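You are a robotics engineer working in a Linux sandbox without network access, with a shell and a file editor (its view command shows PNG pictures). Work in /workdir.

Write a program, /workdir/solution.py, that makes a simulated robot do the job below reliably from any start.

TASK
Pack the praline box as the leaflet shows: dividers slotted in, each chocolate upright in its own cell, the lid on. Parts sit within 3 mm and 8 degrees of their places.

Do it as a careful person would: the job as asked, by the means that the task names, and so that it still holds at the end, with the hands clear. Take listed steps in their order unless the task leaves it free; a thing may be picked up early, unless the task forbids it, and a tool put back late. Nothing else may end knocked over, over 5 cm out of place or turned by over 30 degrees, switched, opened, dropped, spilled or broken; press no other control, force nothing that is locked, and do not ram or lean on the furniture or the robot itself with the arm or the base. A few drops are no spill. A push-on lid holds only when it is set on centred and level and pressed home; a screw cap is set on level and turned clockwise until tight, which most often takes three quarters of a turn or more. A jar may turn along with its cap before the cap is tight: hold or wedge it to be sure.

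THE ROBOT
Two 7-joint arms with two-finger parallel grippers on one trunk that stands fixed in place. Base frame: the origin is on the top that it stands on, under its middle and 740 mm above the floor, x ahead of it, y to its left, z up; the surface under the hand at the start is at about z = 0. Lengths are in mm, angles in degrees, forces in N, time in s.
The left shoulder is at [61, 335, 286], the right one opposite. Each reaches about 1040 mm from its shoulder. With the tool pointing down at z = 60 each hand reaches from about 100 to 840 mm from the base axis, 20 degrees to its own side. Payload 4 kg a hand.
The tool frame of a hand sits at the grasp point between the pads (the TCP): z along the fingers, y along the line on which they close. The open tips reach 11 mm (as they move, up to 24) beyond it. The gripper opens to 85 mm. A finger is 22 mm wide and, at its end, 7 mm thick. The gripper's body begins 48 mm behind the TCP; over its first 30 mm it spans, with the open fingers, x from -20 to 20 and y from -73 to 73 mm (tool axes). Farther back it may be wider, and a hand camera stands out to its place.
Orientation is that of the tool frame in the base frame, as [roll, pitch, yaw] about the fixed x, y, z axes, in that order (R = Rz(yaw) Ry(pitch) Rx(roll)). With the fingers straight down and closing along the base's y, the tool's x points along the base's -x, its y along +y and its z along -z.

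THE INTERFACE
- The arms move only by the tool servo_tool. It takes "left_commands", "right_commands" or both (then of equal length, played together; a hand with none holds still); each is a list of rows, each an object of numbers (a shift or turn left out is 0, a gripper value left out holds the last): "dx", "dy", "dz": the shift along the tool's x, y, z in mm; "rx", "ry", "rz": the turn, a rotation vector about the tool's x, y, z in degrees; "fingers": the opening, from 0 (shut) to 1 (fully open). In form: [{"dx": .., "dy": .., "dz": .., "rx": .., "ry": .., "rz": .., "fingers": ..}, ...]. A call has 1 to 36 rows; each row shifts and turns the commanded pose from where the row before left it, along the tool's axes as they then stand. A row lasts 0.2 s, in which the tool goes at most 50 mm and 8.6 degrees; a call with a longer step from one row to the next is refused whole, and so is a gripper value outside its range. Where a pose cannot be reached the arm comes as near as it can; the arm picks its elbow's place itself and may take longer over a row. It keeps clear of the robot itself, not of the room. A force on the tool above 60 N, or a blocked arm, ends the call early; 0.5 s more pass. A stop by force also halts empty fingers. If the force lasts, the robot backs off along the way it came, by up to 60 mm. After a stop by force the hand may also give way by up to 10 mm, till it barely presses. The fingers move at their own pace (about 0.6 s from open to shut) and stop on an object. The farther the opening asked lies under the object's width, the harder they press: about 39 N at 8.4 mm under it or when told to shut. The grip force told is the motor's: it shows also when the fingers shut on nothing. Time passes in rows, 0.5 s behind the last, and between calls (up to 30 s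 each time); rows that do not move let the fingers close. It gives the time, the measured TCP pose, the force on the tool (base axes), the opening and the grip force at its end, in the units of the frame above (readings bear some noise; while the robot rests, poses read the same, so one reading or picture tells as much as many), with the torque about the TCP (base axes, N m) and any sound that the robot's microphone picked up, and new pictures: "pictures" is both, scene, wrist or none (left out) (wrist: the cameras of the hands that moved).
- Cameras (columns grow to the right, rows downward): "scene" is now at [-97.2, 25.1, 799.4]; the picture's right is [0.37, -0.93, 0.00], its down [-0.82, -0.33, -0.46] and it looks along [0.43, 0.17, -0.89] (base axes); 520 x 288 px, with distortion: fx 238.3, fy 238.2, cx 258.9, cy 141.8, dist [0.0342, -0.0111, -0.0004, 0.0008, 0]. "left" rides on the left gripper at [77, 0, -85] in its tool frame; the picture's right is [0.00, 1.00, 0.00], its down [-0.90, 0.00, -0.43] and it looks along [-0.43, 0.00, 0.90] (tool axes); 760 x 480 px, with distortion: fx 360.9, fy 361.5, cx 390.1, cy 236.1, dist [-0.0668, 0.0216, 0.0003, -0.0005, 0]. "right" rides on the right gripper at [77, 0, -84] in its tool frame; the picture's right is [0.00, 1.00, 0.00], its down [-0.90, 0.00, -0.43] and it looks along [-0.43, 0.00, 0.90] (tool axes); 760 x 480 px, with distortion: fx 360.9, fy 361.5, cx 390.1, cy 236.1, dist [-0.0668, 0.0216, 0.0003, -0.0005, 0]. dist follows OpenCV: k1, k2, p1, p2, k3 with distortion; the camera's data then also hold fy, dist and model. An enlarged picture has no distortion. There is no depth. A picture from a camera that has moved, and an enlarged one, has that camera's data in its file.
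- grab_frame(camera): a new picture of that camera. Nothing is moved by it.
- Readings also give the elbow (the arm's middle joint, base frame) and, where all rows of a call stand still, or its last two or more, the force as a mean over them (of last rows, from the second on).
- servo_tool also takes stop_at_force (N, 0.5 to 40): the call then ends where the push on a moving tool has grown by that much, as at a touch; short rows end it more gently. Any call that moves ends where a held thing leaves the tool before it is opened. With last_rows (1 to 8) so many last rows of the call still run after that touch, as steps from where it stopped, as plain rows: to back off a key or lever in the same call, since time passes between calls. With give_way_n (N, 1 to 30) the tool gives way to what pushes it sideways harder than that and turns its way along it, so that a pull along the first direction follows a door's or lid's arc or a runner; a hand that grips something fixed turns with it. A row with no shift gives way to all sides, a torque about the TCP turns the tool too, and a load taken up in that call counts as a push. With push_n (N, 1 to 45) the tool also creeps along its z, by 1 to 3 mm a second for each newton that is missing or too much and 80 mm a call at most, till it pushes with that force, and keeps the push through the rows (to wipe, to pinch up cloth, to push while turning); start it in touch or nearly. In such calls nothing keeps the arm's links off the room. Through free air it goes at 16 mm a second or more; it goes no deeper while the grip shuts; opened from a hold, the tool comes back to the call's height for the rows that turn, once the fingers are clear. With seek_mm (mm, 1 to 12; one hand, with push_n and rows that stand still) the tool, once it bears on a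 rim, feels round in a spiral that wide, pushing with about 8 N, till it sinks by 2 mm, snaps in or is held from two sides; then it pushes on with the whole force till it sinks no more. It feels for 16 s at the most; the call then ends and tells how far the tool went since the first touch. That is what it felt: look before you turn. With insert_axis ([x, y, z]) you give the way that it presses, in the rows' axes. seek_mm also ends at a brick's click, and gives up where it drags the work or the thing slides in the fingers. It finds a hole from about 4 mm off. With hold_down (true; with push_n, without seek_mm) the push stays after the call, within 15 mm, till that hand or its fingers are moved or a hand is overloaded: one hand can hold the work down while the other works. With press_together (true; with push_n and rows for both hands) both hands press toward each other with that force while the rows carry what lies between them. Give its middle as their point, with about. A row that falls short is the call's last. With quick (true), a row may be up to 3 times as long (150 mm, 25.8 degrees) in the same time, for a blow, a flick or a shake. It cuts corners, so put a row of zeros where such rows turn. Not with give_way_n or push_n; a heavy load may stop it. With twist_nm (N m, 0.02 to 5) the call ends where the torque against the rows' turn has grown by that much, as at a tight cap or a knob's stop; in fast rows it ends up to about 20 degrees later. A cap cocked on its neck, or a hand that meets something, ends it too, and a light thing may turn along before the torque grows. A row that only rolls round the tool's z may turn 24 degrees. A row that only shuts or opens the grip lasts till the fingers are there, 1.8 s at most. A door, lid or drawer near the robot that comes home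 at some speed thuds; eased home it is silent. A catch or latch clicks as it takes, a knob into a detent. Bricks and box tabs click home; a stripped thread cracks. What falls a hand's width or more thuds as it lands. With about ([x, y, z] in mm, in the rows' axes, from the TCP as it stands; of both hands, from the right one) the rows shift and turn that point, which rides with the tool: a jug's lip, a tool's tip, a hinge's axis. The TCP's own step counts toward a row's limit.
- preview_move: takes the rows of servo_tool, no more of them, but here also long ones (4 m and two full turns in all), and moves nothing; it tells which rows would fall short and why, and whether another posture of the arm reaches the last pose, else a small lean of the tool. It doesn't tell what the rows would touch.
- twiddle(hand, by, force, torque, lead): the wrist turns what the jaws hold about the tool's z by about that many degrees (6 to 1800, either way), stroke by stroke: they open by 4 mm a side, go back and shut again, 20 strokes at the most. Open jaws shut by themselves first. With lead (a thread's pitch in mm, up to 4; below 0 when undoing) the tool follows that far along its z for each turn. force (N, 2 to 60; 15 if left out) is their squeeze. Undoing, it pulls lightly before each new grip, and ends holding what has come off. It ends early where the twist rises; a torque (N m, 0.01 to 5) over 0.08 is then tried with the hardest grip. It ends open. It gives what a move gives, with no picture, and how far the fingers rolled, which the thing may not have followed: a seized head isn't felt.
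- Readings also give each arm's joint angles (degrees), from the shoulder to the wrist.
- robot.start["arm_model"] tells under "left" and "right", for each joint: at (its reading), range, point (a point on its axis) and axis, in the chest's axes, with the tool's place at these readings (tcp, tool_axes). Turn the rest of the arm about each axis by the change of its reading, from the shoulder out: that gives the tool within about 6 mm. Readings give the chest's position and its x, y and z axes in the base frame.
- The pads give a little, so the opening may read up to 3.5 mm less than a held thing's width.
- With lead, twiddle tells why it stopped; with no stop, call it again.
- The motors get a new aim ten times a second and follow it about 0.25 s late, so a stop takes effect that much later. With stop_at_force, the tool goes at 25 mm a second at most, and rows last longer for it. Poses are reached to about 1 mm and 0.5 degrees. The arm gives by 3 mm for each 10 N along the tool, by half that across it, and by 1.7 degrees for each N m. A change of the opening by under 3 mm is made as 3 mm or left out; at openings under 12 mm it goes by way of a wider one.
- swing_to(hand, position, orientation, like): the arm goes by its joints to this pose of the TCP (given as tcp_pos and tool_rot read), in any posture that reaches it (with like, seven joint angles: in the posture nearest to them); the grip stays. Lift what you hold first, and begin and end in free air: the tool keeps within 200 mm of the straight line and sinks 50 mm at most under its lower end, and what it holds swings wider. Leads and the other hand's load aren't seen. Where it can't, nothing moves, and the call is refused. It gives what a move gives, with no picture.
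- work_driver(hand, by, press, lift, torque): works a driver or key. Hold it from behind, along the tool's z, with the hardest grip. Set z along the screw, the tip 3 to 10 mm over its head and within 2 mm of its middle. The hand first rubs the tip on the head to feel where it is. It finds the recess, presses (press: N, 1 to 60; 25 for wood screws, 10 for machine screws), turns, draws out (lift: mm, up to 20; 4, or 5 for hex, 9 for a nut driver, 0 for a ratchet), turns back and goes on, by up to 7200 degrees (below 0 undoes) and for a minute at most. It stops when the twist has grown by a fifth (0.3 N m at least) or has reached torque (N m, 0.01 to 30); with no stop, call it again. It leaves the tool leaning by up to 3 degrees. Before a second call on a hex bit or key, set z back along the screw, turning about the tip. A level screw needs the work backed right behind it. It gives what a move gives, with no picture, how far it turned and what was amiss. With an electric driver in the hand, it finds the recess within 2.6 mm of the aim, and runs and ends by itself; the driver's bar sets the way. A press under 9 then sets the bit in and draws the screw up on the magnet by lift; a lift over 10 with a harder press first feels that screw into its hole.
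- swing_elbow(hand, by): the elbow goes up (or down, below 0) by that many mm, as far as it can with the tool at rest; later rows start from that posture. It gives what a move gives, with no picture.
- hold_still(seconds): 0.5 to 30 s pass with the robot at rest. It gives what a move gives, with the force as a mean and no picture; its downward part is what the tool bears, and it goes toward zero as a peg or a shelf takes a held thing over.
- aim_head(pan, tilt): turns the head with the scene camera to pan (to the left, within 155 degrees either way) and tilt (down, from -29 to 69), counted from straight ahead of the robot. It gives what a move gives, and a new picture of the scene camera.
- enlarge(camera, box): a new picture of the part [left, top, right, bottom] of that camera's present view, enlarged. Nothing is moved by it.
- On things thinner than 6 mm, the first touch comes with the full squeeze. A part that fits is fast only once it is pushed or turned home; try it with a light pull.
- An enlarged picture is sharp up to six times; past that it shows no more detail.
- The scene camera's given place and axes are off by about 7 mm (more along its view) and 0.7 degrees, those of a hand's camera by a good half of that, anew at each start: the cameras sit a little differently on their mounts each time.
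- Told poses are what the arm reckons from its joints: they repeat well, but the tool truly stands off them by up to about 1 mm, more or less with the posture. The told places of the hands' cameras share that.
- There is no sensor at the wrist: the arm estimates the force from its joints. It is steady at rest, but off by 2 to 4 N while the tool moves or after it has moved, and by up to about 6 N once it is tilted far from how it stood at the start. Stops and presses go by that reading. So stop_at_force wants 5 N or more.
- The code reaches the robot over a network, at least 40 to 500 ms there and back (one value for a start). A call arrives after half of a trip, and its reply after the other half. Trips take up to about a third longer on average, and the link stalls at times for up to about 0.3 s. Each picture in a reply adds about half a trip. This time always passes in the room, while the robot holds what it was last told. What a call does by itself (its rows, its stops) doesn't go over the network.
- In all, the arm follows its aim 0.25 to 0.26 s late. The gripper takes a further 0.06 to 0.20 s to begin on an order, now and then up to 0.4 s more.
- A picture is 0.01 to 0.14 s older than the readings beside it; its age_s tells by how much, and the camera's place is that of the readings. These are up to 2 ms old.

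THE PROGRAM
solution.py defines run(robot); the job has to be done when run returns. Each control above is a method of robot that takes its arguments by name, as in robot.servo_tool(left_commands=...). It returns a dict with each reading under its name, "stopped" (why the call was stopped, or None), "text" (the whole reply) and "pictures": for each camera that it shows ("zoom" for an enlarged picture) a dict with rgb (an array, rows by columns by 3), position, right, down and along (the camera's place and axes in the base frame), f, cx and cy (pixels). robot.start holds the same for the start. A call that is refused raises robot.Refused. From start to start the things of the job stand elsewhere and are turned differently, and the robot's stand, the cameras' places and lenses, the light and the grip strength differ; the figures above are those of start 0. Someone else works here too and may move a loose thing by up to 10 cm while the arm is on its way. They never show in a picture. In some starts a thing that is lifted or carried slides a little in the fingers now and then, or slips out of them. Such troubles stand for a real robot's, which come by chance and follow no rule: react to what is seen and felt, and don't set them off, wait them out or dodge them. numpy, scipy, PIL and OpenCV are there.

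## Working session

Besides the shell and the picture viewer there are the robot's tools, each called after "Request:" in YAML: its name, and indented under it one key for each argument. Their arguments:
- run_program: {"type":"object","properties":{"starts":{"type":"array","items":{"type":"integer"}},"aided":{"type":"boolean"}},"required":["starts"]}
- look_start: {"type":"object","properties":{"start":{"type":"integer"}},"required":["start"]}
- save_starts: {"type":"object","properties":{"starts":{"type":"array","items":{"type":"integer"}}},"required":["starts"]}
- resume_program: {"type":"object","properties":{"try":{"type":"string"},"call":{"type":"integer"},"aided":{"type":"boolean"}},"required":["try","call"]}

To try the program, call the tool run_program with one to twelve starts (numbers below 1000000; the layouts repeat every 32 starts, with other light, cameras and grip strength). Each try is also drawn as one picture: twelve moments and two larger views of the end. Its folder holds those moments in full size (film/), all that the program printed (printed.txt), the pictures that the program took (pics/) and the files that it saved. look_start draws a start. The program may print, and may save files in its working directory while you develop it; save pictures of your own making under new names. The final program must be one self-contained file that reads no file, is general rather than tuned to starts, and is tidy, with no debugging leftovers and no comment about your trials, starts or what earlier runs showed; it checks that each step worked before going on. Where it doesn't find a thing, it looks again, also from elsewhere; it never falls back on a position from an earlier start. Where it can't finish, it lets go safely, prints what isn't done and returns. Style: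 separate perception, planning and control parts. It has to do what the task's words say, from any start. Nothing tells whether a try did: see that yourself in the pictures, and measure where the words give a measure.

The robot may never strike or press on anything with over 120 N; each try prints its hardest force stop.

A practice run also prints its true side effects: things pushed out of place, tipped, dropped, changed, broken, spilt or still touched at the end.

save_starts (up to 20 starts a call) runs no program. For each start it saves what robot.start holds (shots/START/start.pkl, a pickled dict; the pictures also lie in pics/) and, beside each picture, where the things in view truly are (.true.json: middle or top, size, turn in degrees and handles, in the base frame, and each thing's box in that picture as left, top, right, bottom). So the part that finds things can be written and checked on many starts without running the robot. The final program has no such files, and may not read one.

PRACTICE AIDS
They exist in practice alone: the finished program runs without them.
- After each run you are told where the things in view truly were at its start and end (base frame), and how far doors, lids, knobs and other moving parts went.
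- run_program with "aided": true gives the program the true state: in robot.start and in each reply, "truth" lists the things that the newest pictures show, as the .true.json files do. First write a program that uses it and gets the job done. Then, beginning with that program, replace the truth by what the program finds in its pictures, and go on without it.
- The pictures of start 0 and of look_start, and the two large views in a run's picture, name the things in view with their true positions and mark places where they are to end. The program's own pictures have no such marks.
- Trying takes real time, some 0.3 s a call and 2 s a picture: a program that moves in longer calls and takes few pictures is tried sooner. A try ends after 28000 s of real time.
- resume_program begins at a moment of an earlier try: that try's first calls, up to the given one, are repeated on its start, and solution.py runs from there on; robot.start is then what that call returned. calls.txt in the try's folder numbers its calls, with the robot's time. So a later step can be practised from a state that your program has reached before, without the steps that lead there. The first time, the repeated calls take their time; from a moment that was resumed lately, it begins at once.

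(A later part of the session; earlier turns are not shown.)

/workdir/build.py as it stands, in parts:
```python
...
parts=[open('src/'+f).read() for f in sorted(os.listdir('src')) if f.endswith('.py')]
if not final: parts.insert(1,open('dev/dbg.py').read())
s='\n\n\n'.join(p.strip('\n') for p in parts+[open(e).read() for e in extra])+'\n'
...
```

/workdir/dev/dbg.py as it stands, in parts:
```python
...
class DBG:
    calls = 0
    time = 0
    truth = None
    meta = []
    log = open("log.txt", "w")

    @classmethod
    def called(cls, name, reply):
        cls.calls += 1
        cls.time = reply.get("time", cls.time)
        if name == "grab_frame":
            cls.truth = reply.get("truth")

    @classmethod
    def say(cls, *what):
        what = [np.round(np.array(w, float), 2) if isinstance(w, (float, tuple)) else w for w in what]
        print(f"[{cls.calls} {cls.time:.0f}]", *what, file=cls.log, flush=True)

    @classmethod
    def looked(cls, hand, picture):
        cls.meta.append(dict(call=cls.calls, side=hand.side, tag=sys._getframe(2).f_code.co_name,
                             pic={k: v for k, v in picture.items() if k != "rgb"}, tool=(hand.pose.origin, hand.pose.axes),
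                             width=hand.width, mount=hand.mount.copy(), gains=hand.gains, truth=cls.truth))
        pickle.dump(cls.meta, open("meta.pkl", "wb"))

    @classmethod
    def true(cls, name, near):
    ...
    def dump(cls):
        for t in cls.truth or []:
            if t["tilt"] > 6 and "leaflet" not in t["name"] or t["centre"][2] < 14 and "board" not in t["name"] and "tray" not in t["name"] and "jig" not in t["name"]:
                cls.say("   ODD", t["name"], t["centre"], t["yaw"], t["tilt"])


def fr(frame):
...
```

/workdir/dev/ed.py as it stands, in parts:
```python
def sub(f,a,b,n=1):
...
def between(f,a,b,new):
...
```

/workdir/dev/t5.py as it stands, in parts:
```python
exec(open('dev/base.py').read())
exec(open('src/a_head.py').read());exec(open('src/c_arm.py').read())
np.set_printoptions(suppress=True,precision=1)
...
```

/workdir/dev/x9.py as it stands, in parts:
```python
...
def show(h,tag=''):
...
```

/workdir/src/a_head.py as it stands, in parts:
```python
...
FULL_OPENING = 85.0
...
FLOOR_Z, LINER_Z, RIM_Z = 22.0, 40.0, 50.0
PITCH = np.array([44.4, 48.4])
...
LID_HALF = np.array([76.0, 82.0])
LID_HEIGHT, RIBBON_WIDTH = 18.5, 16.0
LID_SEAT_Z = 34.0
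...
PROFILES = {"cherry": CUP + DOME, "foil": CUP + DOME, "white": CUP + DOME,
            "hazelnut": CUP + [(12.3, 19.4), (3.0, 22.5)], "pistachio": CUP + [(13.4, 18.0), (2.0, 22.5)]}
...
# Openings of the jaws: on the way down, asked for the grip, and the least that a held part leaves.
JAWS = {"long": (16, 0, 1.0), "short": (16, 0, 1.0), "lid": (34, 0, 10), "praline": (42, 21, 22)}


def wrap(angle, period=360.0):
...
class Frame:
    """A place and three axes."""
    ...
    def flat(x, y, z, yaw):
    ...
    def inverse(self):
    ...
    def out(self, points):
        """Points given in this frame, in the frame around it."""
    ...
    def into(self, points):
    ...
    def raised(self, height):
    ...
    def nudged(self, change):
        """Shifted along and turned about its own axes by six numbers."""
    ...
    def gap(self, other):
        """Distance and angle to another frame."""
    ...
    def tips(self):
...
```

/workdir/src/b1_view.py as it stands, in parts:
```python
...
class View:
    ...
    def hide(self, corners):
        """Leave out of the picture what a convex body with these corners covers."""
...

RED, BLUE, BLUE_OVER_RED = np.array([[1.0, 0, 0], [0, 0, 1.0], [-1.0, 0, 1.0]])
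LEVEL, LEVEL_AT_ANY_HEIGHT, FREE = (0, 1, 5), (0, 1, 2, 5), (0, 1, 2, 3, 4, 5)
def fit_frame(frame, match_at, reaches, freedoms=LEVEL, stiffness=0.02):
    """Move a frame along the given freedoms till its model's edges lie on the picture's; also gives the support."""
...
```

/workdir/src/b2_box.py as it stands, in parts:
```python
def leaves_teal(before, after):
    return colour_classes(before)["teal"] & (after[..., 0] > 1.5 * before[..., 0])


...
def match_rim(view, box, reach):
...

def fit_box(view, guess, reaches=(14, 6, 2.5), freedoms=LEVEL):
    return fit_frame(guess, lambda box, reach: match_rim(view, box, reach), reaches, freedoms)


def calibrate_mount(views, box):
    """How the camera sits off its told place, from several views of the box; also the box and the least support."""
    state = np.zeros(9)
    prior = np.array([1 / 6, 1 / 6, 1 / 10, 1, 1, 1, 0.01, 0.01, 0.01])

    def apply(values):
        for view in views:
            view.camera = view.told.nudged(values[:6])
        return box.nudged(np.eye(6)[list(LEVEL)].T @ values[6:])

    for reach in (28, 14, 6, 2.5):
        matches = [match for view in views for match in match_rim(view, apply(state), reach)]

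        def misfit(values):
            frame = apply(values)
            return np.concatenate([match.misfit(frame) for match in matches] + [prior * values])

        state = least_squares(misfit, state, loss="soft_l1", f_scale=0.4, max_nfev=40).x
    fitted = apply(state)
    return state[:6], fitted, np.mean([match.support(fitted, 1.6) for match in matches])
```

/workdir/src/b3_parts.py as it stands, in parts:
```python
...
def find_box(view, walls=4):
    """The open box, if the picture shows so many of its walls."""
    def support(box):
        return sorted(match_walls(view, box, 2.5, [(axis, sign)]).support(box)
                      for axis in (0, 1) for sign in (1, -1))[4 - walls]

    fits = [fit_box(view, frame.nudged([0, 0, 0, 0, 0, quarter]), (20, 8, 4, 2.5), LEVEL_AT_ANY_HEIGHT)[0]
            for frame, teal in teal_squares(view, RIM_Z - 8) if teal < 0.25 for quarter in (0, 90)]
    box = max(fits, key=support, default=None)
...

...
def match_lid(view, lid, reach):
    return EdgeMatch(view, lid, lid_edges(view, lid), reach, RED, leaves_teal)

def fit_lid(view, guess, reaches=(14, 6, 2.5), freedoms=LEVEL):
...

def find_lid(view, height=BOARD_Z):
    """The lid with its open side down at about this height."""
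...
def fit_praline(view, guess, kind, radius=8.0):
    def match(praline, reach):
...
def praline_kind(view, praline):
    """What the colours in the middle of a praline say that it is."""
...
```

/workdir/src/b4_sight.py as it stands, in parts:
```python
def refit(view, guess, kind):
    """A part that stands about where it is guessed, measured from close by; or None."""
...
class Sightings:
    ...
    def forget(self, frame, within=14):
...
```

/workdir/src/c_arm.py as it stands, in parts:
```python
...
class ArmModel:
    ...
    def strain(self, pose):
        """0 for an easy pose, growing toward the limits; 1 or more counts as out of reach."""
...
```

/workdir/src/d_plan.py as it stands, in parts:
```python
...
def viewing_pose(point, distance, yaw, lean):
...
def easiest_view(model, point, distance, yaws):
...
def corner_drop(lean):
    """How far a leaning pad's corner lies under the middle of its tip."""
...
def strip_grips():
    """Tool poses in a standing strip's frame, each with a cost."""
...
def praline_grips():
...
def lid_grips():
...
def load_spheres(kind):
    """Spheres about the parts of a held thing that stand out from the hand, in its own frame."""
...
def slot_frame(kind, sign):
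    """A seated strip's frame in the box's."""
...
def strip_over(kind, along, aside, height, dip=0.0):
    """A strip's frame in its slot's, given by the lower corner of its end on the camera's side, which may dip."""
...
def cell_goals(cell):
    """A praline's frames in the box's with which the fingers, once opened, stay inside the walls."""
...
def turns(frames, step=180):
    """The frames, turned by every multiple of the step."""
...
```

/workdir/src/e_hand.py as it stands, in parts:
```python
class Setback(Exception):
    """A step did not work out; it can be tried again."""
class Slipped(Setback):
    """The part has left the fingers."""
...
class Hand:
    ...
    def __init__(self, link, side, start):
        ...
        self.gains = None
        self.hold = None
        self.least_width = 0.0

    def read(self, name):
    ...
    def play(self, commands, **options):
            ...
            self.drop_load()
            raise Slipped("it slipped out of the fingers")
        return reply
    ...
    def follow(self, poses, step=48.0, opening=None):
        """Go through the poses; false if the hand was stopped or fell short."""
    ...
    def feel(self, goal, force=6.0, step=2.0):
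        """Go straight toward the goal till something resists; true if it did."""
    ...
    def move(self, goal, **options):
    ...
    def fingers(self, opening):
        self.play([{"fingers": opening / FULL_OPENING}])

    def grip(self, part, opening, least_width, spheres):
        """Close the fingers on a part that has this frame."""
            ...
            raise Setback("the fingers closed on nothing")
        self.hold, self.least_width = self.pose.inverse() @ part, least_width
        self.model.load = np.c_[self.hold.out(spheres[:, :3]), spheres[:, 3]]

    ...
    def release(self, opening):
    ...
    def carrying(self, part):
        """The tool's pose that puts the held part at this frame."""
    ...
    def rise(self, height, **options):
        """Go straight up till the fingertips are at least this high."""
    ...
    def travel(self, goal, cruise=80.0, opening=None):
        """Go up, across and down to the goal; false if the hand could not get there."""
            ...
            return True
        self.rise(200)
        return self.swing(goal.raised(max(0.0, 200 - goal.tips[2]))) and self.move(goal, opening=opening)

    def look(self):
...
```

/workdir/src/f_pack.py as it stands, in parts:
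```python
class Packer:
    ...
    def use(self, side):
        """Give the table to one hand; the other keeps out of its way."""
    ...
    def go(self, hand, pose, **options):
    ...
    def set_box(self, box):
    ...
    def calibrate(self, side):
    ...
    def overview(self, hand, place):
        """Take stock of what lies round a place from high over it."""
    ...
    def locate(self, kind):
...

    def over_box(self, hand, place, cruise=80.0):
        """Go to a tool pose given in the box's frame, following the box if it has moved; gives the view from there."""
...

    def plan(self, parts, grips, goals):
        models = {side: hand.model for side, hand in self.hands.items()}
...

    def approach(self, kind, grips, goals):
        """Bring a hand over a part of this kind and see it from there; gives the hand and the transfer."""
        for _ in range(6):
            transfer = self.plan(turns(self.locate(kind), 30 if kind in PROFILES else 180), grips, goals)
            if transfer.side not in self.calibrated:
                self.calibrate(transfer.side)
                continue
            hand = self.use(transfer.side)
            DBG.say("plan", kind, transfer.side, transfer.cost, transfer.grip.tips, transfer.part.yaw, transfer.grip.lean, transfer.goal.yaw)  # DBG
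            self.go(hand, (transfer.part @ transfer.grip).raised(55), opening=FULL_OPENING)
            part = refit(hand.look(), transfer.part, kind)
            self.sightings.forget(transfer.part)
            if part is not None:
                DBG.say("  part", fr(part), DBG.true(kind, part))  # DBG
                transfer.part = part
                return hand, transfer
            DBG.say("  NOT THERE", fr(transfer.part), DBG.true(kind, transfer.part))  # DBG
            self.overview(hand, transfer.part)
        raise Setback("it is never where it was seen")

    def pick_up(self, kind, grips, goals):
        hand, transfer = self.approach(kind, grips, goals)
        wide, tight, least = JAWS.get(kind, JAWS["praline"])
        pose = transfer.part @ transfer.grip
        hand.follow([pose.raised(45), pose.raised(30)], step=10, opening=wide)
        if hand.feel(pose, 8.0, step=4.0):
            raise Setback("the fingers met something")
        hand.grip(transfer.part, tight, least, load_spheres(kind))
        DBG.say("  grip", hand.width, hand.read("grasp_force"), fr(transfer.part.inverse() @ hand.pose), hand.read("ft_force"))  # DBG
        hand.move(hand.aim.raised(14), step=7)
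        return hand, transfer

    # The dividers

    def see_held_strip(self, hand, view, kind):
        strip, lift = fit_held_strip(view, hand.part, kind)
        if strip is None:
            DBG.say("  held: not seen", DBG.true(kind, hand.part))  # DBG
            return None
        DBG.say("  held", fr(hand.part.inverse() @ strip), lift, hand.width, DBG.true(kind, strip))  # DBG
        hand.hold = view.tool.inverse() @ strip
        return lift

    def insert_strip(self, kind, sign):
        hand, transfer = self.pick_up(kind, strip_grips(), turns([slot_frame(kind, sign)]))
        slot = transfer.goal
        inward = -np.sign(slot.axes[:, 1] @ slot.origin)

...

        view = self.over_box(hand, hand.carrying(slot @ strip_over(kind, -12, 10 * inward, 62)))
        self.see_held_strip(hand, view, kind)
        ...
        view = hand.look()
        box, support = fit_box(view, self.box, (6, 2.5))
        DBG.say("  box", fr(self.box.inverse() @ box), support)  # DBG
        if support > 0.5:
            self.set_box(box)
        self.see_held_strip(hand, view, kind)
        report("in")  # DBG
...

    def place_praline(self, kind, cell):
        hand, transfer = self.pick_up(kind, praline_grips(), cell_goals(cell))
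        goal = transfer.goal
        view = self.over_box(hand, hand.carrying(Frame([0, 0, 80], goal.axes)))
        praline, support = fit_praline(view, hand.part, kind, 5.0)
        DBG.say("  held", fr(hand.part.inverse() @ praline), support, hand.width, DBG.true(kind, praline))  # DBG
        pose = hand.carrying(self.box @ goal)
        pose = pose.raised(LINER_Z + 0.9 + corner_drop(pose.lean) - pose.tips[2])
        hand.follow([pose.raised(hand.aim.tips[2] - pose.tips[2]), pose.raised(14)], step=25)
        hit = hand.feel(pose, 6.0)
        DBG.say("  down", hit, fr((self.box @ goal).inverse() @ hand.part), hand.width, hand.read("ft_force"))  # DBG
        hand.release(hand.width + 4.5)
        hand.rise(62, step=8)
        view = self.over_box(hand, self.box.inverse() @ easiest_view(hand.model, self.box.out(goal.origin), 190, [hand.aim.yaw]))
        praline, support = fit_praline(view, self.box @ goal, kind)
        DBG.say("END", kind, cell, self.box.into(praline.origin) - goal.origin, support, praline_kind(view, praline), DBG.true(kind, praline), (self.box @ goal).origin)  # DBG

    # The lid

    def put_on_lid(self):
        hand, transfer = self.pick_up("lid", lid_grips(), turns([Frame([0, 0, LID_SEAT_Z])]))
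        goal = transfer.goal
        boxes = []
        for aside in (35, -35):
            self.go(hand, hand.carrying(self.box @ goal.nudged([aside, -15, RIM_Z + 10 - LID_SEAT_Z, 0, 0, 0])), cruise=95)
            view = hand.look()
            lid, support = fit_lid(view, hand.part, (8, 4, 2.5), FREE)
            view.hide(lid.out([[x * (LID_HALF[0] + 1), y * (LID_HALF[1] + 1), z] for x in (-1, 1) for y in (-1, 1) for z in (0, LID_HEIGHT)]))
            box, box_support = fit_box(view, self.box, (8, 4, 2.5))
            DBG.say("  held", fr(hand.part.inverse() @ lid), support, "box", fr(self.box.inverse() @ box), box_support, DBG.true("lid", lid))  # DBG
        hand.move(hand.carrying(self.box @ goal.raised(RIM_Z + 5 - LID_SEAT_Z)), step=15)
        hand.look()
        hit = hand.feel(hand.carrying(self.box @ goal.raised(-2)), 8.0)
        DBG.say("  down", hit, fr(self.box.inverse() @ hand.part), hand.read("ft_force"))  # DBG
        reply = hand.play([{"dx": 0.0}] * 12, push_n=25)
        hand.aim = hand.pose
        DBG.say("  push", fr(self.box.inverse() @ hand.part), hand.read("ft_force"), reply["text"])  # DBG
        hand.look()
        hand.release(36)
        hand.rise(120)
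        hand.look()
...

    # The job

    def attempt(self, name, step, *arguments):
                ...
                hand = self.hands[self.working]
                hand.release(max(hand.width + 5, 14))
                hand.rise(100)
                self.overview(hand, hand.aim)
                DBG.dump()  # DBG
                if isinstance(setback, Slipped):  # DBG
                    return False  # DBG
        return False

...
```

```bash
cd /workdir; python3 - <<'E'
exec(open('dev/ed.py').read())
sub('src/b1_view.py','RED, BLUE, BLUE_OVER_RED = np.array([[1.0, 0, 0], [0, 0, 1.0], [-1.0, 0, 1.0]])','REDDER, BLUE, BLUE_OVER_RED = np.array([[1.0, -0.25, -0.25], [0, 0, 1.0], [-1.0, 0, 1.0]])')
sub('src/b2_box.py','(after[..., 0] > 1.5 * before[..., 0])','(after[..., 0] * before[..., 1] > 1.25 * before[..., 0] * after[..., 1])')
sub('src/b2_box.py','RED, ','REDDER, '); sub('src/b3_parts.py','reach, RED, leaves_teal','reach, REDDER, leaves_teal, bias=0.2')
between('src/b2_box.py','def fit_box','def calibrate_mount','''def fit_box(view, guess, reaches=(14, 6, 2.5), freedoms=LEVEL, stiffness=0.3):
    """The box near a guess, and the support for the better and for the worse of its two pairs of walls."""
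    box, _ = fit_frame(guess, lambda frame, reach: match_rim(view, frame, reach), reaches, freedoms, stiffness)
    return (box, *sorted((match.support(box) for match in match_rim(view, box, 2.5)), reverse=True))


''')
sub('src/b3_parts.py','(20, 8, 4, 2.5), LEVEL_AT_ANY_HEIGHT)[0]','(20, 8, 4, 2.5), LEVEL_AT_ANY_HEIGHT, 0.02)[0]')
sub('src/b3_parts.py','def find_lid(','''def fit_loose_lid(view, guess):
    """The lid at any height, and level unless the picture shows a clear tilt."""
    level, support = fit_lid(view, guess, (24, 10, 4, 2.5), LEVEL_AT_ANY_HEIGHT)
    tilted, tilted_support = fit_lid(view, level, (10, 4, 2.5), FREE)
    return (tilted, tilted_support) if level.gap(tilted)[1] > 2.5 else (level, support)


def lid_corners(lid):
    return lid.out([[*((LID_HALF + 1) * (x, y)), z] for x in (-1, 1) for y in (-1, 1) for z in (0, LID_HEIGHT)])


def find_lid(''')
sub('src/e_hand.py','''        self.play([{"fingers": opening / FULL_OPENING}])''','''        self.play([{"fingers": min(opening / FULL_OPENING, 1.0)}])''')
sub('src/e_hand.py','''        self.rise(200)
''','''        if self.aim.gap(goal)[0] < 10 and self.move(goal):
            return True
        self.rise(200)
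''')
sub('src/e_hand.py','''        self.hold, self.least_width = self.pose.inverse() @ part, least_width
''','''        self.hold, self.least_width, self.source = self.pose.inverse() @ part, least_width, part
''')
sub('src/e_hand.py','''        self.hold = None
''','''        self.hold = self.source = None
''')
sub('src/e_hand.py','''            raise Slipped(''','''            DBG.say("SLIP", self.pose.tips, self.width, reply["stopped"], len(commands))  # DBG
            raise Slipped(''')
sub('src/a_head.py','''JAWS = {"long": (16, 0, 1.0), "short": (16, 0, 1.0), "lid": (34, 0, 10), "praline": (42, 21, 22)}''','''JAWS = {"long": (16, 0, 1.0), "short": (16, 0, 1.0), "lid": (34, 0, 10),
        "cherry": (42, 21, 21.8), "foil": (42, 21, 21.8), "white": (42, 21, 21.8),
        "hazelnut": (42, 22.5, 23.3), "pistachio": (42, 22.5, 23.3)}''')
between('src/f_pack.py','    def over_box','    def plan(','''    def track_box(self, view, both_ways=True):
        """Take the box's place from this picture; true if it shows the box about where it was."""
        box, better, worse = fit_box(view, self.box)
        DBG.say("  box", fr(self.box.inverse() @ box), better, worse, DBG.true("praline box", box))  # DBG
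        if (worse if both_ways else better) < 0.5:
            return False
        self.set_box(box)
        return True

    def over_box(self, hand, place, cruise=80.0, both_ways=True):
        """Go to a tool pose given in the box's frame, following the box if it has moved; gives the view from there."""
        for _ in range(4):
            expected = self.box
            self.go(hand, self.box @ place, cruise=cruise)
            view = hand.look()
            if not self.track_box(view, both_ways):
                self.overview(hand, self.box)
            elif self.box.gap(expected)[0] < 5:
                return view
        raise Setback("the box is not where it was")

    def face_box(self, hand, pose):
        """Measure the box with the hand turned as in this pose of the box's frame."""
        middle = np.array([0, 0, RIM_Z])
        poses = [viewing_pose(middle, distance, pose.yaw, lean) for distance in (190, 230) for lean in (pose.lean, 0, 12)]
        return self.over_box(hand, min(poses, key=lambda view: max(hand.model.strain(self.box @ view), 0.5)))

''')
between('src/f_pack.py','    def approach(','    # The dividers','''    def approach(self, kind, grips, goals):
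        """Bring a hand over a part of this kind and see it from there; gives the hand and the transfer."""
        for _ in range(6):
            transfer = self.plan(turns(self.locate(kind), 30 if kind in PROFILES else 180), grips, goals)
            if transfer.side not in self.calibrated:
                self.calibrate(transfer.side)
                continue
            hand = self.use(transfer.side)
            DBG.say("plan", kind, transfer.side, transfer.cost, transfer.grip.tips, transfer.part.yaw, transfer.grip.lean, transfer.goal.yaw)  # DBG
            self.face_box(hand, transfer.goal @ transfer.grip)
            self.go(hand, (transfer.part @ transfer.grip).raised(55), opening=FULL_OPENING)
            part = refit(hand.look(), transfer.part, kind)
            self.sightings.forget(transfer.part)
            if part is not None:
                DBG.say("  part", fr(part), DBG.true(kind, part))  # DBG
                transfer.part = part
                return hand, transfer
            DBG.say("  NOT THERE", fr(transfer.part), DBG.true(kind, transfer.part))  # DBG
            self.overview(hand, transfer.part)
        raise Setback("it is never where it was seen")

    def take(self, kind, grips, goals):
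        """Close a hand on a part of this kind, in a way that suits one of the goals."""
        hand, transfer = self.approach(kind, grips, goals)
        wide, tight, least = JAWS[kind]
        pose = transfer.part @ transfer.grip
        hand.follow([pose.raised(45), pose.raised(25)], step=10, opening=wide)
        if hand.feel(pose, 8.0, step=4.0):
            raise Setback("the fingers met something")
        hand.grip(transfer.part, tight, least, load_spheres(kind))
        DBG.say("  grip", hand.width, hand.read("grasp_force"), fr(transfer.part.inverse() @ hand.pose), hand.read("ft_force"))  # DBG
        return hand, transfer.goal

    def put_back(self, hand):
        pose = hand.carrying(hand.source)
        if hand.travel(pose.raised(20), cruise=100):
            hand.feel(pose)

''')
sub('src/f_pack.py','''        hand, transfer = self.pick_up(kind, strip_grips(), turns([slot_frame(kind, sign)]))
        slot = transfer.goal
''','''        hand, slot = self.take(kind, strip_grips(), turns([slot_frame(kind, sign)]))
        hand.move(hand.aim.raised(14), step=7)
''')
sub('src/f_pack.py','''strip_over(kind, -12, 10 * inward, 62)))''','''strip_over(kind, -12, 10 * inward, 64)), 85, False)''')
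sub('src/f_pack.py','''        box, support = fit_box(view, self.box, (6, 2.5))
        DBG.say("  box", fr(self.box.inverse() @ box), support)  # DBG
        if support > 0.5:
            self.set_box(box)
''','''        self.track_box(view, False)
''')
sub('src/f_pack.py','''        hand.hold = view.tool.inverse() @ strip
''','''        hand.hold = view.tool.inverse() @ strip.raised(lift if lift is not None and lift < -1.5 else 0)
''')
between('src/f_pack.py','    def place_praline','    # The job','''    def place_praline(self, kind, cell):
        hand, goal = self.take(kind, praline_grips(), cell_goals(cell))
        view = hand.look()
        praline, support = fit_praline(view, hand.part, kind, 2.5)
        DBG.say("  held", fr(hand.part.inverse() @ praline), support, hand.width, DBG.true(kind, praline))  # DBG
        if support > 0.5:
            hand.hold = view.tool.inverse() @ praline
        self.over_box(hand, hand.carrying(goal.raised(36)), 70, False)
        DBG.say("  over", hand.width, fr(hand.part), DBG.true(kind, hand.part))  # DBG
        pose = hand.carrying(self.box @ goal)
        hit = hand.feel(pose.raised(LINER_Z + 0.9 + corner_drop(pose.lean) - pose.tips[2]), 6.0, step=3.0)
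        DBG.say("  down", hit, fr((self.box @ goal).inverse() @ hand.part), hand.width, hand.read("ft_force"))  # DBG
        hand.release(hand.width + 4.5)
        hand.rise(62, step=8)
        view = self.over_box(hand, self.box.inverse() @ easiest_view(hand.model, self.box.out(goal.origin), 190, [hand.aim.yaw]))
        praline, support = fit_praline(view, self.box @ goal, kind)
        DBG.say("END", kind, cell, self.box.into(praline.origin) - goal.origin, support, praline_kind(view, praline), DBG.cell(kind, cell))  # DBG

    # The lid

    def see_held_lid(self, hand):
        """Measure the lid in the fingers; gives the view of what lies beside it."""
        view = hand.look()
        lid, support = fit_loose_lid(view, hand.part)
        DBG.say("  held", fr(hand.part.inverse() @ lid), support, fr(lid), DBG.true("lid", lid))  # DBG
        if support < 0.5:
            raise Setback("it is not in the fingers as it was taken")
        hand.hold = view.tool.inverse() @ lid
        view.hide(lid_corners(lid))
        return view

    def put_on_lid(self):
        hand, seat = self.take("lid", lid_grips(), turns([Frame([0, 0, LID_SEAT_Z])]))

        def tool(aside, back, height):
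            return hand.carrying(self.box @ seat.nudged([aside, -back, height - LID_SEAT_Z, 0, 0, 0]))

        for aside in (35, -35):
            self.go(hand, tool(aside, 15, RIM_Z + 16), cruise=100 if aside > 0 else 0)
            if not self.track_box(self.see_held_lid(hand), False):
                raise Setback("the box is not where it was")
        hand.move(tool(0, 0, RIM_Z + 10), step=15)
        self.see_held_lid(hand)
        hit = hand.feel(tool(0, 0, LID_SEAT_Z - 2), 8.0)
        DBG.say("  down", hit, fr(self.box.inverse() @ hand.part), hand.read("ft_force"))  # DBG
        self.see_held_lid(hand)
        if hand.part.origin[2] > RIM_Z - 6:
            raise Setback("it rests on the rim")
        touch = hand.aim
        hand.feel(touch.raised(-12), 18.0, step=1.5)
        DBG.say("  push", fr(self.box.inverse() @ hand.part), hand.read("ft_force"))  # DBG
        hand.move(hand.pose.raised(1))
        hand.release(36)
        hand.rise(120)
        lid, support = fit_loose_lid(hand.look(), self.box @ seat)
        DBG.say("END lid", fr((self.box @ seat).inverse() @ lid), support, DBG.true("lid", self.box), DBG.true("praline box", self.box))  # DBG

''')
sub('src/f_pack.py','''                hand.release(max(hand.width + 5, 14))
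''','''                if hand.hold is not None:
                    self.put_back(hand)
                hand.release(max(hand.width + 5, 14))
''')
sub('src/f_pack.py','''                if isinstance(setback, Slipped):  # DBG
                    return False  # DBG
''','''                if isinstance(setback, Slipped) and DBG.dump(): return False  # DBG
''')
sub('src/f_pack.py','''                DBG.dump()  # DBG
''','')
sub('dev/dbg.py','''    @classmethod
    def dump(cls):
''','''    @classmethod
    def cell(cls, kind, cell):
        b = [t for t in cls.truth or [] if t["name"] == "praline box"]
        c = [t for t in cls.truth or [] if kind in t["name"]]
        if not b or not c: return ""
        box = Frame.flat(*b[0]["centre"], wrap(b[0]["yaw"] + 90, 180))
        e = [(box.into(t["centre"]) - [*(PITCH * cell), 0], t["tilt"]) for t in c]
        return "TRUE %s t%d" % min(e, key=lambda p: np.linalg.norm(p[0]))

    @classmethod
    def dump(cls):
        odd = False
''')
sub('dev/dbg.py','''t["yaw"], t["tilt"])
''','''t["yaw"], t["tilt"]); odd = odd or t["tilt"] > 20
        return odd
''')
E
python3 build.py; cat > dev/show.sh <<'E'
#!/bin/bash
# usage: show.sh RUN pattern...
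r=$1; shift
for d in runs/${r}_start*; do echo "== $d"; grep -E "$1" $d/log.txt | cut -c1-${2:-150}; done
E
chmod +x dev/show.sh
```

```text
1436 lines
```

Request:
run_program:
  starts: [3,5,6,8,10,11,13,14,15,16]
  aided: true

```text
start 3: the program ran to its end; ended at 525 s after 324 calls; force stops 0; side effects: none; picture: runs/016_start3/film.png
truly, at the start (base frame, mm): long divider strip middle [91.0, 624.0, 22.0], turned -109.0 degrees; long divider strip middle [123.0, 613.0, 22.0], turned -109.0 degrees; short divider strip middle [154.0, 603.0, 22.0], turned -109.0 degrees; short divider strip middle [185.0, 592.0, 22.0], turned -109.0 degrees; ribboned lid middle [283.0, 559.0, 38.0], turned -109.0 degrees; cherry bonbon middle [200.0, -31.0, 16.0], turned -87.0 degrees; pistachio praline middle [210.0, -191.0, 16.0], turned -47.0 degrees; white truffle middle [205.0, -111.0, 16.0], turned -7.0 degrees; hazelnut praline middle [285.0, -106.0, 16.0], turned 33.0 degrees; foil bonbon middle [289.0, -186.0, 16.0], turned 73.0 degrees; hazelnut praline middle [280.0, -26.0, 16.0], turned 113.0 degrees; white truffle middle [135.0, -115.0, 16.0], turned 153.0 degrees; pistachio praline middle [140.0, -195.0, 16.0], turned -167.0 degrees; cherry bonbon middle [130.0, -35.0, 16.0], turned -127.0 degrees; divider board middle [217.0, 581.0, 10.0], turned -109.0 degrees; praline leaflet middle [529.0, 225.0, 133.0], turned -86.0 degrees
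truly, at the end (base frame, mm): ribboned lid middle [278.0, 232.0, 52.0], turned 90.0 degrees; divider board middle [218.0, 581.0, 10.0], turned -109.0 degrees; lolly mould cup middle [235.0, -840.0, 45.0], turned -90.0 degrees; mould cup board middle [295.0, -920.0, 10.0], turned -90.0 degrees

start 5: the program ran to its end; ended at 502 s after 306 calls; force stops 0; side effects: none; picture: runs/016_start5/film.png
truly, at the start (base frame, mm): long divider strip middle [133.0, 113.0, 22.0], turned -99.0 degrees; long divider strip middle [166.0, 108.0, 22.0], turned -99.0 degrees; short divider strip middle [198.0, 102.0, 22.0], turned -99.0 degrees; short divider strip middle [231.0, 97.0, 22.0], turned -99.0 degrees; ribboned lid middle [333.0, 80.0, 38.0], turned -99.0 degrees; cherry bonbon middle [233.0, -485.0, 16.0], turned -85.0 degrees; pistachio praline middle [246.0, -645.0, 16.0], turned -45.0 degrees; white truffle middle [239.0, -565.0, 16.0], turned -5.0 degrees; hazelnut praline middle [319.0, -559.0, 16.0], turned 35.0 degrees; foil bonbon middle [326.0, -638.0, 16.0], turned 75.0 degrees; hazelnut praline middle [313.0, -479.0, 16.0], turned 115.0 degrees; white truffle middle [170.0, -571.0, 16.0], turned 155.0 degrees; pistachio praline middle [176.0, -651.0, 16.0], turned -165.0 degrees; cherry bonbon middle [163.0, -491.0, 16.0], turned -125.0 degrees; praline box middle [325.0, -215.0, 34.0], turned -90.0 degrees; packing jig middle [325.0, -215.0, 13.0], turned -90.0 degrees
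truly, at the end (base frame, mm): ribboned lid middle [327.0, -215.0, 52.0], turned 90.0 degrees; praline tray middle [259.0, -564.0, 6.0], turned -85.0 degrees; fountain parts board middle [120.0, 940.0, 10.0], turned -90.0 degrees

start 6: the program ran to its end; ended at 1028 s after 647 calls; force stops 0; side effects: none; picture: runs/016_start6/film.png
truly, at the start (base frame, mm): long divider strip middle [128.0, 108.0, 22.0], turned -94.0 degrees; long divider strip middle [161.0, 105.0, 22.0], turned -94.0 degrees; short divider strip middle [193.0, 103.0, 22.0], turned -94.0 degrees; short divider strip middle [226.0, 101.0, 22.0], turned -94.0 degrees; ribboned lid middle [329.0, 94.0, 38.0], turned -94.0 degrees; cherry bonbon middle [316.0, -477.0, 16.0], turned -114.0 degrees; pistachio praline middle [250.0, -623.0, 16.0], turned -74.0 degrees; white truffle middle [283.0, -550.0, 16.0], turned -34.0 degrees; hazelnut praline middle [356.0, -583.0, 16.0], turned 6.0 degrees; foil bonbon middle [323.0, -656.0, 16.0], turned 46.0 degrees; hazelnut praline middle [389.0, -510.0, 16.0], turned 86.0 degrees; white truffle middle [219.0, -521.0, 16.0], turned 126.0 degrees; pistachio praline middle [186.0, -594.0, 16.0], turned 166.0 degrees; cherry bonbon middle [252.0, -448.0, 16.0], turned -154.0 degrees; praline leaflet middle [615.0, -209.0, 133.0], turned -91.0 degrees; praline tray middle [301.0, -558.0, 6.0], turned -114.0 degrees
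truly, at the end (base frame, mm): long divider strip middle [341.0, -211.0, 38.0], turned 101.0 degrees; long divider strip middle [349.0, -213.0, 39.0], turned 99.0 degrees; short divider strip middle [292.0, -174.0, 54.0], turned -149.0 degrees; short divider strip middle [327.0, -248.0, 40.0], turned 173.0 degrees; ribboned lid middle [325.0, 94.0, 38.0], turned -95.0 degrees; cherry bonbon middle [378.0, -272.0, 36.0], turned -42.0 degrees; pistachio praline middle [389.0, -467.0, 17.0], turned -1.0 degrees; white truffle middle [375.0, -168.0, 34.0], turned 122.0 degrees; hazelnut praline middle [311.0, -191.0, 34.0], turned -159.0 degrees; foil bonbon middle [319.0, -219.0, 34.0], turned -164.0 degrees; hazelnut praline middle [327.0, -263.0, 34.0], turned 62.0 degrees; white truffle middle [284.0, -264.0, 34.0], turned -129.0 degrees; pistachio praline middle [286.0, -217.0, 34.0], turned 167.0 degrees; cherry bonbon middle [276.0, -162.0, 36.0], turned -119.0 degrees; praline tray middle [301.0, -558.0, 6.0], turned -114.0 degrees; fountain column middle [215.0, 985.0, 105.0], turned -90.0 degrees
long: it slipped out of the fingers
long: it is not to be seen
long: it is not to be seen
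long: it is not to be seen
pistachio: it slipped out of the fingers
lid: it rests on the rim
lid: it rests on the rim
lid: it rests on the rim

start 8: the program ran to its end; ended at 532 s after 335 calls; force stops 0; side effects: none; picture: runs/016_start8/film.png
truly, at the start (base frame, mm): long divider strip middle [179.0, 282.0, 22.0], turned -88.0 degrees; long divider strip middle [212.0, 283.0, 22.0], turned -88.0 degrees; short divider strip middle [245.0, 284.0, 22.0], turned -88.0 degrees; short divider strip middle [278.0, 285.0, 22.0], turned -88.0 degrees; ribboned lid middle [381.0, 288.0, 38.0], turned -88.0 degrees; cherry bonbon middle [327.0, -259.0, 16.0], turned -95.0 degrees; pistachio praline middle [313.0, -419.0, 16.0], turned -55.0 degrees; white truffle middle [320.0, -339.0, 16.0], turned -15.0 degrees; hazelnut praline middle [400.0, -346.0, 16.0], turned 25.0 degrees; foil bonbon middle [393.0, -425.0, 16.0], turned 65.0 degrees; hazelnut praline middle [406.0, -266.0, 16.0], turned 105.0 degrees; white truffle middle [250.0, -333.0, 16.0], turned 145.0 degrees; pistachio praline middle [244.0, -413.0, 16.0], turned -175.0 degrees; cherry bonbon middle [257.0, -253.0, 16.0], turned -135.0 degrees; praline leaflet middle [623.0, -25.0, 133.0], turned -89.0 degrees; praline tray middle [340.0, -341.0, 6.0], turned -95.0 degrees
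truly, at the end (base frame, mm): ribboned lid middle [326.0, -16.0, 52.0], turned -90.0 degrees
lid: it is not in the fingers as it was taken
lid: it is not in the fingers as it was taken

start 10: the program ran to its end; ended at 633 s after 368 calls; force stops 0; side effects: none; picture: runs/016_start10/film.png
truly, at the start (base frame, mm): long divider strip middle [163.0, 325.0, 22.0], turned -102.0 degrees; long divider strip middle [196.0, 319.0, 22.0], turned -102.0 degrees; short divider strip middle [228.0, 312.0, 22.0], turned -102.0 degrees; short divider strip middle [260.0, 306.0, 22.0], turned -102.0 degrees; ribboned lid middle [361.0, 285.0, 38.0], turned -102.0 degrees; cherry bonbon middle [279.0, -285.0, 16.0], turned -82.0 degrees; pistachio praline middle [303.0, -443.0, 16.0], turned -42.0 degrees; white truffle middle [291.0, -364.0, 16.0], turned -2.0 degrees; hazelnut praline middle [370.0, -352.0, 16.0], turned 38.0 degrees; foil bonbon middle [382.0, -432.0, 16.0], turned 78.0 degrees; hazelnut praline middle [358.0, -273.0, 16.0], turned 118.0 degrees; white truffle middle [222.0, -375.0, 16.0], turned 158.0 degrees; pistachio praline middle [233.0, -454.0, 16.0], turned -162.0 degrees; cherry bonbon middle [210.0, -295.0, 16.0], turned -122.0 degrees; praline tray middle [311.0, -361.0, 6.0], turned -82.0 degrees; praline leaflet middle [603.0, -101.0, 133.0], turned -92.0 degrees
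truly, at the end (base frame, mm): long divider strip middle [164.0, 325.0, 22.0], turned -102.0 degrees; long divider strip middle [348.0, -14.0, 31.0], turned -90.0 degrees; short divider strip middle [326.0, -39.0, 31.0], turned 180.0 degrees; short divider strip middle [326.0, 10.0, 31.0], turned 180.0 degrees; ribboned lid middle [364.0, 293.0, 38.0], turned -102.0 degrees; cherry bonbon middle [372.0, -63.0, 34.0], turned -36.0 degrees; pistachio praline middle [371.0, -15.0, 34.0], turned 165.0 degrees; white truffle middle [370.0, 35.0, 34.0], turned 135.0 degrees; hazelnut praline middle [328.0, -65.0, 34.0], turned -167.0 degrees; foil bonbon middle [326.0, -15.0, 34.0], turned 74.0 degrees; hazelnut praline middle [328.0, 34.0, 34.0], turned 160.0 degrees; white truffle middle [283.0, -62.0, 34.0], turned -66.0 degrees; pistachio praline middle [284.0, -16.0, 34.0], turned -134.0 degrees; cherry bonbon middle [283.0, 34.0, 34.0], turned -80.0 degrees
long: the hand could not get there
long: the hand could not get there
long: the hand could not get there
lid: it is not in the fingers as it was taken
lid: it is not in the fingers as it was taken
lid: it rests on the rim

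start 11: the program ran to its end; ended at 521 s after 307 calls; force stops 0; side effects: none; picture: runs/016_start11/film.png
truly, at the start (base frame, mm): long divider strip middle [127.0, 118.0, 22.0], turned -102.0 degrees; long divider strip middle [159.0, 111.0, 22.0], turned -102.0 degrees; short divider strip middle [191.0, 104.0, 22.0], turned -102.0 degrees; short divider strip middle [223.0, 98.0, 22.0], turned -102.0 degrees; ribboned lid middle [324.0, 76.0, 38.0], turned -102.0 degrees; cherry bonbon middle [285.0, -477.0, 16.0], turned -94.0 degrees; pistachio praline middle [273.0, -636.0, 16.0], turned -54.0 degrees; white truffle middle [279.0, -556.0, 16.0], turned -14.0 degrees; hazelnut praline middle [359.0, -562.0, 16.0], turned 26.0 degrees; foil bonbon middle [353.0, -642.0, 16.0], turned 66.0 degrees; hazelnut praline middle [365.0, -483.0, 16.0], turned 106.0 degrees; cherry bonbon middle [215.0, -471.0, 16.0], turned -134.0 degrees; praline leaflet middle [573.0, -208.0, 133.0], turned -89.0 degrees; praline tray middle [299.0, -558.0, 6.0], turned -94.0 degrees; praline box middle [325.0, -215.0, 34.0], turned -90.0 degrees; packing jig middle [325.0, -215.0, 13.0], turned -90.0 degrees
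truly, at the end (base frame, mm): ribboned lid middle [328.0, -214.0, 52.0], turned 90.0 degrees; cherry bonbon middle [373.0, -261.0, 34.0], turned -22.0 degrees; hazelnut praline middle [331.0, -261.0, 34.0], turned 149.0 degrees; praline tray middle [299.0, -558.0, 6.0], turned -94.0 degrees; fountain parts board middle [120.0, 940.0, 10.0], turned -90.0 degrees

start 13: the program ran to its end; ended at 471 s after 316 calls; force stops 0; side effects: none; picture: runs/016_start13/film.png
truly, at the start (base frame, mm): long divider strip middle [216.0, 384.0, 22.0], turned -86.0 degrees; long divider strip middle [248.0, 387.0, 22.0], turned -86.0 degrees; short divider strip middle [281.0, 389.0, 22.0], turned -86.0 degrees; short divider strip middle [314.0, 391.0, 22.0], turned -86.0 degrees; ribboned lid middle [417.0, 399.0, 38.0], turned -86.0 degrees; cherry bonbon middle [316.0, -178.0, 16.0], turned -108.0 degrees; pistachio praline middle [267.0, -330.0, 16.0], turned -68.0 degrees; white truffle middle [291.0, -254.0, 16.0], turned -28.0 degrees; hazelnut praline middle [367.0, -279.0, 16.0], turned 12.0 degrees; foil bonbon middle [343.0, -355.0, 16.0], turned 52.0 degrees; hazelnut praline middle [392.0, -203.0, 16.0], turned 92.0 degrees; white truffle middle [225.0, -233.0, 16.0], turned 132.0 degrees; pistachio praline middle [200.0, -309.0, 16.0], turned 172.0 degrees; cherry bonbon middle [249.0, -157.0, 16.0], turned -148.0 degrees; praline leaflet middle [629.0, 85.0, 133.0], turned -90.0 degrees; praline box middle [325.0, 85.0, 34.0], turned -90.0 degrees
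truly, at the end (base frame, mm): long divider strip middle [304.0, 85.0, 31.0], turned -90.0 degrees; long divider strip middle [348.0, 85.0, 31.0], turned -90.0 degrees; short divider strip middle [326.0, 108.0, 31.0], turned 180.0 degrees; short divider strip middle [326.0, 61.0, 31.0], turned 180.0 degrees; ribboned lid middle [416.0, 399.0, 38.0], turned -86.0 degrees; cherry bonbon middle [288.0, 126.0, 35.0], turned 153.0 degrees; pistachio praline middle [281.0, 84.0, 34.0], turned -75.0 degrees; white truffle middle [280.0, 37.0, 34.0], turned 14.0 degrees; hazelnut praline middle [325.0, 37.0, 34.0], turned 57.0 degrees; foil bonbon middle [328.0, 84.0, 34.0], turned 48.0 degrees; hazelnut praline middle [327.0, 133.0, 34.0], turned 74.0 degrees; white truffle middle [370.0, 134.0, 34.0], turned 177.0 degrees; pistachio praline middle [371.0, 85.0, 34.0], turned 169.0 degrees; cherry bonbon middle [371.0, 36.0, 34.0], turned -106.0 degrees
cherry: it slipped out of the fingers
lid: no arm reaches it
lid: no arm reaches it
lid: no arm reaches it

start 14: the program ran to its end; ended at 616 s after 363 calls; force stops 0; side effects: none; picture: runs/016_start14/film.png
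truly, at the start (base frame, mm): long divider strip middle [201.0, 313.0, 22.0], turned -94.0 degrees; long divider strip middle [234.0, 311.0, 22.0], turned -94.0 degrees; short divider strip middle [267.0, 309.0, 22.0], turned -94.0 degrees; short divider strip middle [300.0, 306.0, 22.0], turned -94.0 degrees; ribboned lid middle [403.0, 300.0, 38.0], turned -94.0 degrees; cherry bonbon middle [292.0, -262.0, 16.0], turned -95.0 degrees; pistachio praline middle [278.0, -422.0, 16.0], turned -55.0 degrees; white truffle middle [285.0, -342.0, 16.0], turned -15.0 degrees; hazelnut praline middle [364.0, -349.0, 16.0], turned 25.0 degrees; foil bonbon middle [357.0, -429.0, 16.0], turned 65.0 degrees; hazelnut praline middle [372.0, -270.0, 16.0], turned 105.0 degrees; white truffle middle [215.0, -336.0, 16.0], turned 145.0 degrees; pistachio praline middle [208.0, -416.0, 16.0], turned -175.0 degrees; cherry bonbon middle [222.0, -256.0, 16.0], turned -135.0 degrees; praline leaflet middle [617.0, 16.0, 133.0], turned -88.0 degrees; praline tray middle [305.0, -344.0, 6.0], turned -95.0 degrees
truly, at the end (base frame, mm): long divider strip middle [306.0, -15.0, 31.0], turned -90.0 degrees; long divider strip middle [350.0, -15.0, 31.0], turned -90.0 degrees; short divider strip middle [328.0, 9.0, 31.0], turned 180.0 degrees; short divider strip middle [328.0, -38.0, 31.0], turned 180.0 degrees; ribboned lid middle [404.0, 295.0, 38.0], turned -94.0 degrees; cherry bonbon middle [285.0, 35.0, 34.0], turned -55.0 degrees; pistachio praline middle [373.0, -16.0, 34.0], turned 157.0 degrees; white truffle middle [283.0, -63.0, 34.0], turned 86.0 degrees; hazelnut praline middle [329.0, -63.0, 34.0], turned 65.0 degrees; foil bonbon middle [329.0, -15.0, 34.0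], turned -173.0 degrees; hazelnut praline middle [328.0, 34.0, 34.0], turned 147.0 degrees; white truffle middle [374.0, 35.0, 34.0], turned -56.0 degrees; pistachio praline middle [285.0, -14.0, 34.0], turned -83.0 degrees; cherry bonbon middle [373.0, -62.0, 34.0], turned -93.0 degrees
lid: the box is not where it was
lid: it rests on the rim
lid: it rests on the rim

start 15: the program ran to its end; ended at 715 s after 432 calls; force stops 0; side effects: none; picture: runs/016_start15/film.png
truly, at the start (base frame, mm): long divider strip middle [151.0, 62.0, 22.0], turned -88.0 degrees; long divider strip middle [184.0, 63.0, 22.0], turned -88.0 degrees; short divider strip middle [217.0, 65.0, 22.0], turned -88.0 degrees; short divider strip middle [250.0, 66.0, 22.0], turned -88.0 degrees; ribboned lid middle [353.0, 70.0, 38.0], turned -88.0 degrees; cherry bonbon middle [253.0, -460.0, 16.0], turned -79.0 degrees; pistachio praline middle [282.0, -618.0, 16.0], turned -39.0 degrees; white truffle middle [267.0, -539.0, 16.0], turned 1.0 degrees; hazelnut praline middle [346.0, -524.0, 16.0], turned 41.0 degrees; foil bonbon middle [361.0, -603.0, 16.0], turned 81.0 degrees; hazelnut praline middle [331.0, -446.0, 16.0], turned 121.0 degrees; white truffle middle [199.0, -552.0, 16.0], turned 161.0 degrees; pistachio praline middle [213.0, -630.0, 16.0], turned -159.0 degrees; cherry bonbon middle [184.0, -473.0, 16.0], turned -119.0 degrees; praline leaflet middle [591.0, -171.0, 133.0], turned -85.0 degrees; praline tray middle [287.0, -535.0, 6.0], turned -79.0 degrees
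truly, at the end (base frame, mm): long divider strip middle [305.0, -215.0, 31.0], turned 90.0 degrees; long divider strip middle [348.0, -215.0, 31.0], turned 90.0 degrees; short divider strip middle [326.0, -190.0, 31.0], turned 180.0 degrees; short divider strip middle [326.0, -239.0, 31.0], turned 0.0 degrees; ribboned lid middle [353.0, 70.0, 38.0], turned -88.0 degrees; cherry bonbon middle [374.0, -261.0, 34.0], turned -8.0 degrees; pistachio praline middle [374.0, -215.0, 34.0], turned -44.0 degrees; white truffle middle [374.0, -167.0, 34.0], turned 168.0 degrees; hazelnut praline middle [329.0, -166.0, 34.0], turned -153.0 degrees; foil bonbon middle [326.0, -215.0, 34.0], turned -132.0 degrees; hazelnut praline middle [328.0, -263.0, 34.0], turned 163.0 degrees; white truffle middle [285.0, -262.0, 34.0], turned -64.0 degrees; pistachio praline middle [284.0, -215.0, 34.0], turned -138.0 degrees; cherry bonbon middle [283.0, -165.0, 34.0], turned -17.0 degrees; praline tray middle [287.0, -535.0, 6.0], turned -79.0 degrees
white: the fingers closed on nothing
lid: it is never where it was seen
lid: it is never where it was seen
lid: it is never where it was seen

start 16: the program ran to its end; ended at 607 s after 364 calls; force stops 0; side effects: none; picture: runs/016_start16/film.png
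truly, at the start (base frame, mm): long divider strip middle [130.0, 85.0, 22.0], turned -79.0 degrees; long divider strip middle [162.0, 91.0, 22.0], turned -79.0 degrees; short divider strip middle [195.0, 98.0, 22.0], turned -79.0 degrees; short divider strip middle [227.0, 104.0, 22.0], turned -79.0 degrees; ribboned lid middle [328.0, 125.0, 38.0], turned -79.0 degrees; cherry bonbon middle [298.0, -481.0, 16.0], turned -84.0 degrees; pistachio praline middle [315.0, -640.0, 16.0], turned -44.0 degrees; white truffle middle [306.0, -560.0, 16.0], turned -4.0 degrees; hazelnut praline middle [386.0, -552.0, 16.0], turned 36.0 degrees; foil bonbon middle [395.0, -631.0, 16.0], turned 76.0 degrees; hazelnut praline middle [377.0, -472.0, 16.0], turned 116.0 degrees; white truffle middle [237.0, -568.0, 16.0], turned 156.0 degrees; pistachio praline middle [245.0, -648.0, 16.0], turned -164.0 degrees; cherry bonbon middle [228.0, -489.0, 16.0], turned -124.0 degrees; praline leaflet middle [563.0, -147.0, 133.0], turned -92.0 degrees; praline tray middle [326.0, -558.0, 6.0], turned -84.0 degrees
truly, at the end (base frame, mm): long divider strip middle [349.0, -214.0, 31.0], turned 90.0 degrees; long divider strip middle [305.0, -214.0, 31.0], turned 90.0 degrees; short divider strip middle [327.0, -189.0, 31.0], turned -180.0 degrees; short divider strip middle [327.0, -238.0, 31.0], turned 0.0 degrees; ribboned lid middle [332.0, 116.0, 38.0], turned -79.0 degrees; cherry bonbon middle [373.0, -262.0, 34.0], turned -4.0 degrees; pistachio praline middle [373.0, -213.0, 34.0], turned -45.0 degrees; white truffle middle [371.0, -162.0, 34.0], turned 156.0 degrees; hazelnut praline middle [327.0, -164.0, 34.0], turned 21.0 degrees; foil bonbon middle [328.0, -212.0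, 34.0], turned -105.0 degrees; hazelnut praline middle [328.0, -261.0, 34.0], turned 97.0 degrees; white truffle middle [283.0, -262.0, 34.0], turned -158.0 degrees; pistachio praline middle [283.0, -214.0, 34.0], turned -139.0 degrees; cherry bonbon middle [287.0, -165.0, 34.0], turned -23.0 degrees; praline tray middle [326.0, -558.0, 6.0], turned -84.0 degrees; fountain parts board middle [120.0, 940.0, 10.0], turned -90.0 degrees
foil: the fingers closed on nothing
lid: the box is not where it was
lid: it is not in the fingers as it was taken
lid: the box is not where it was
```

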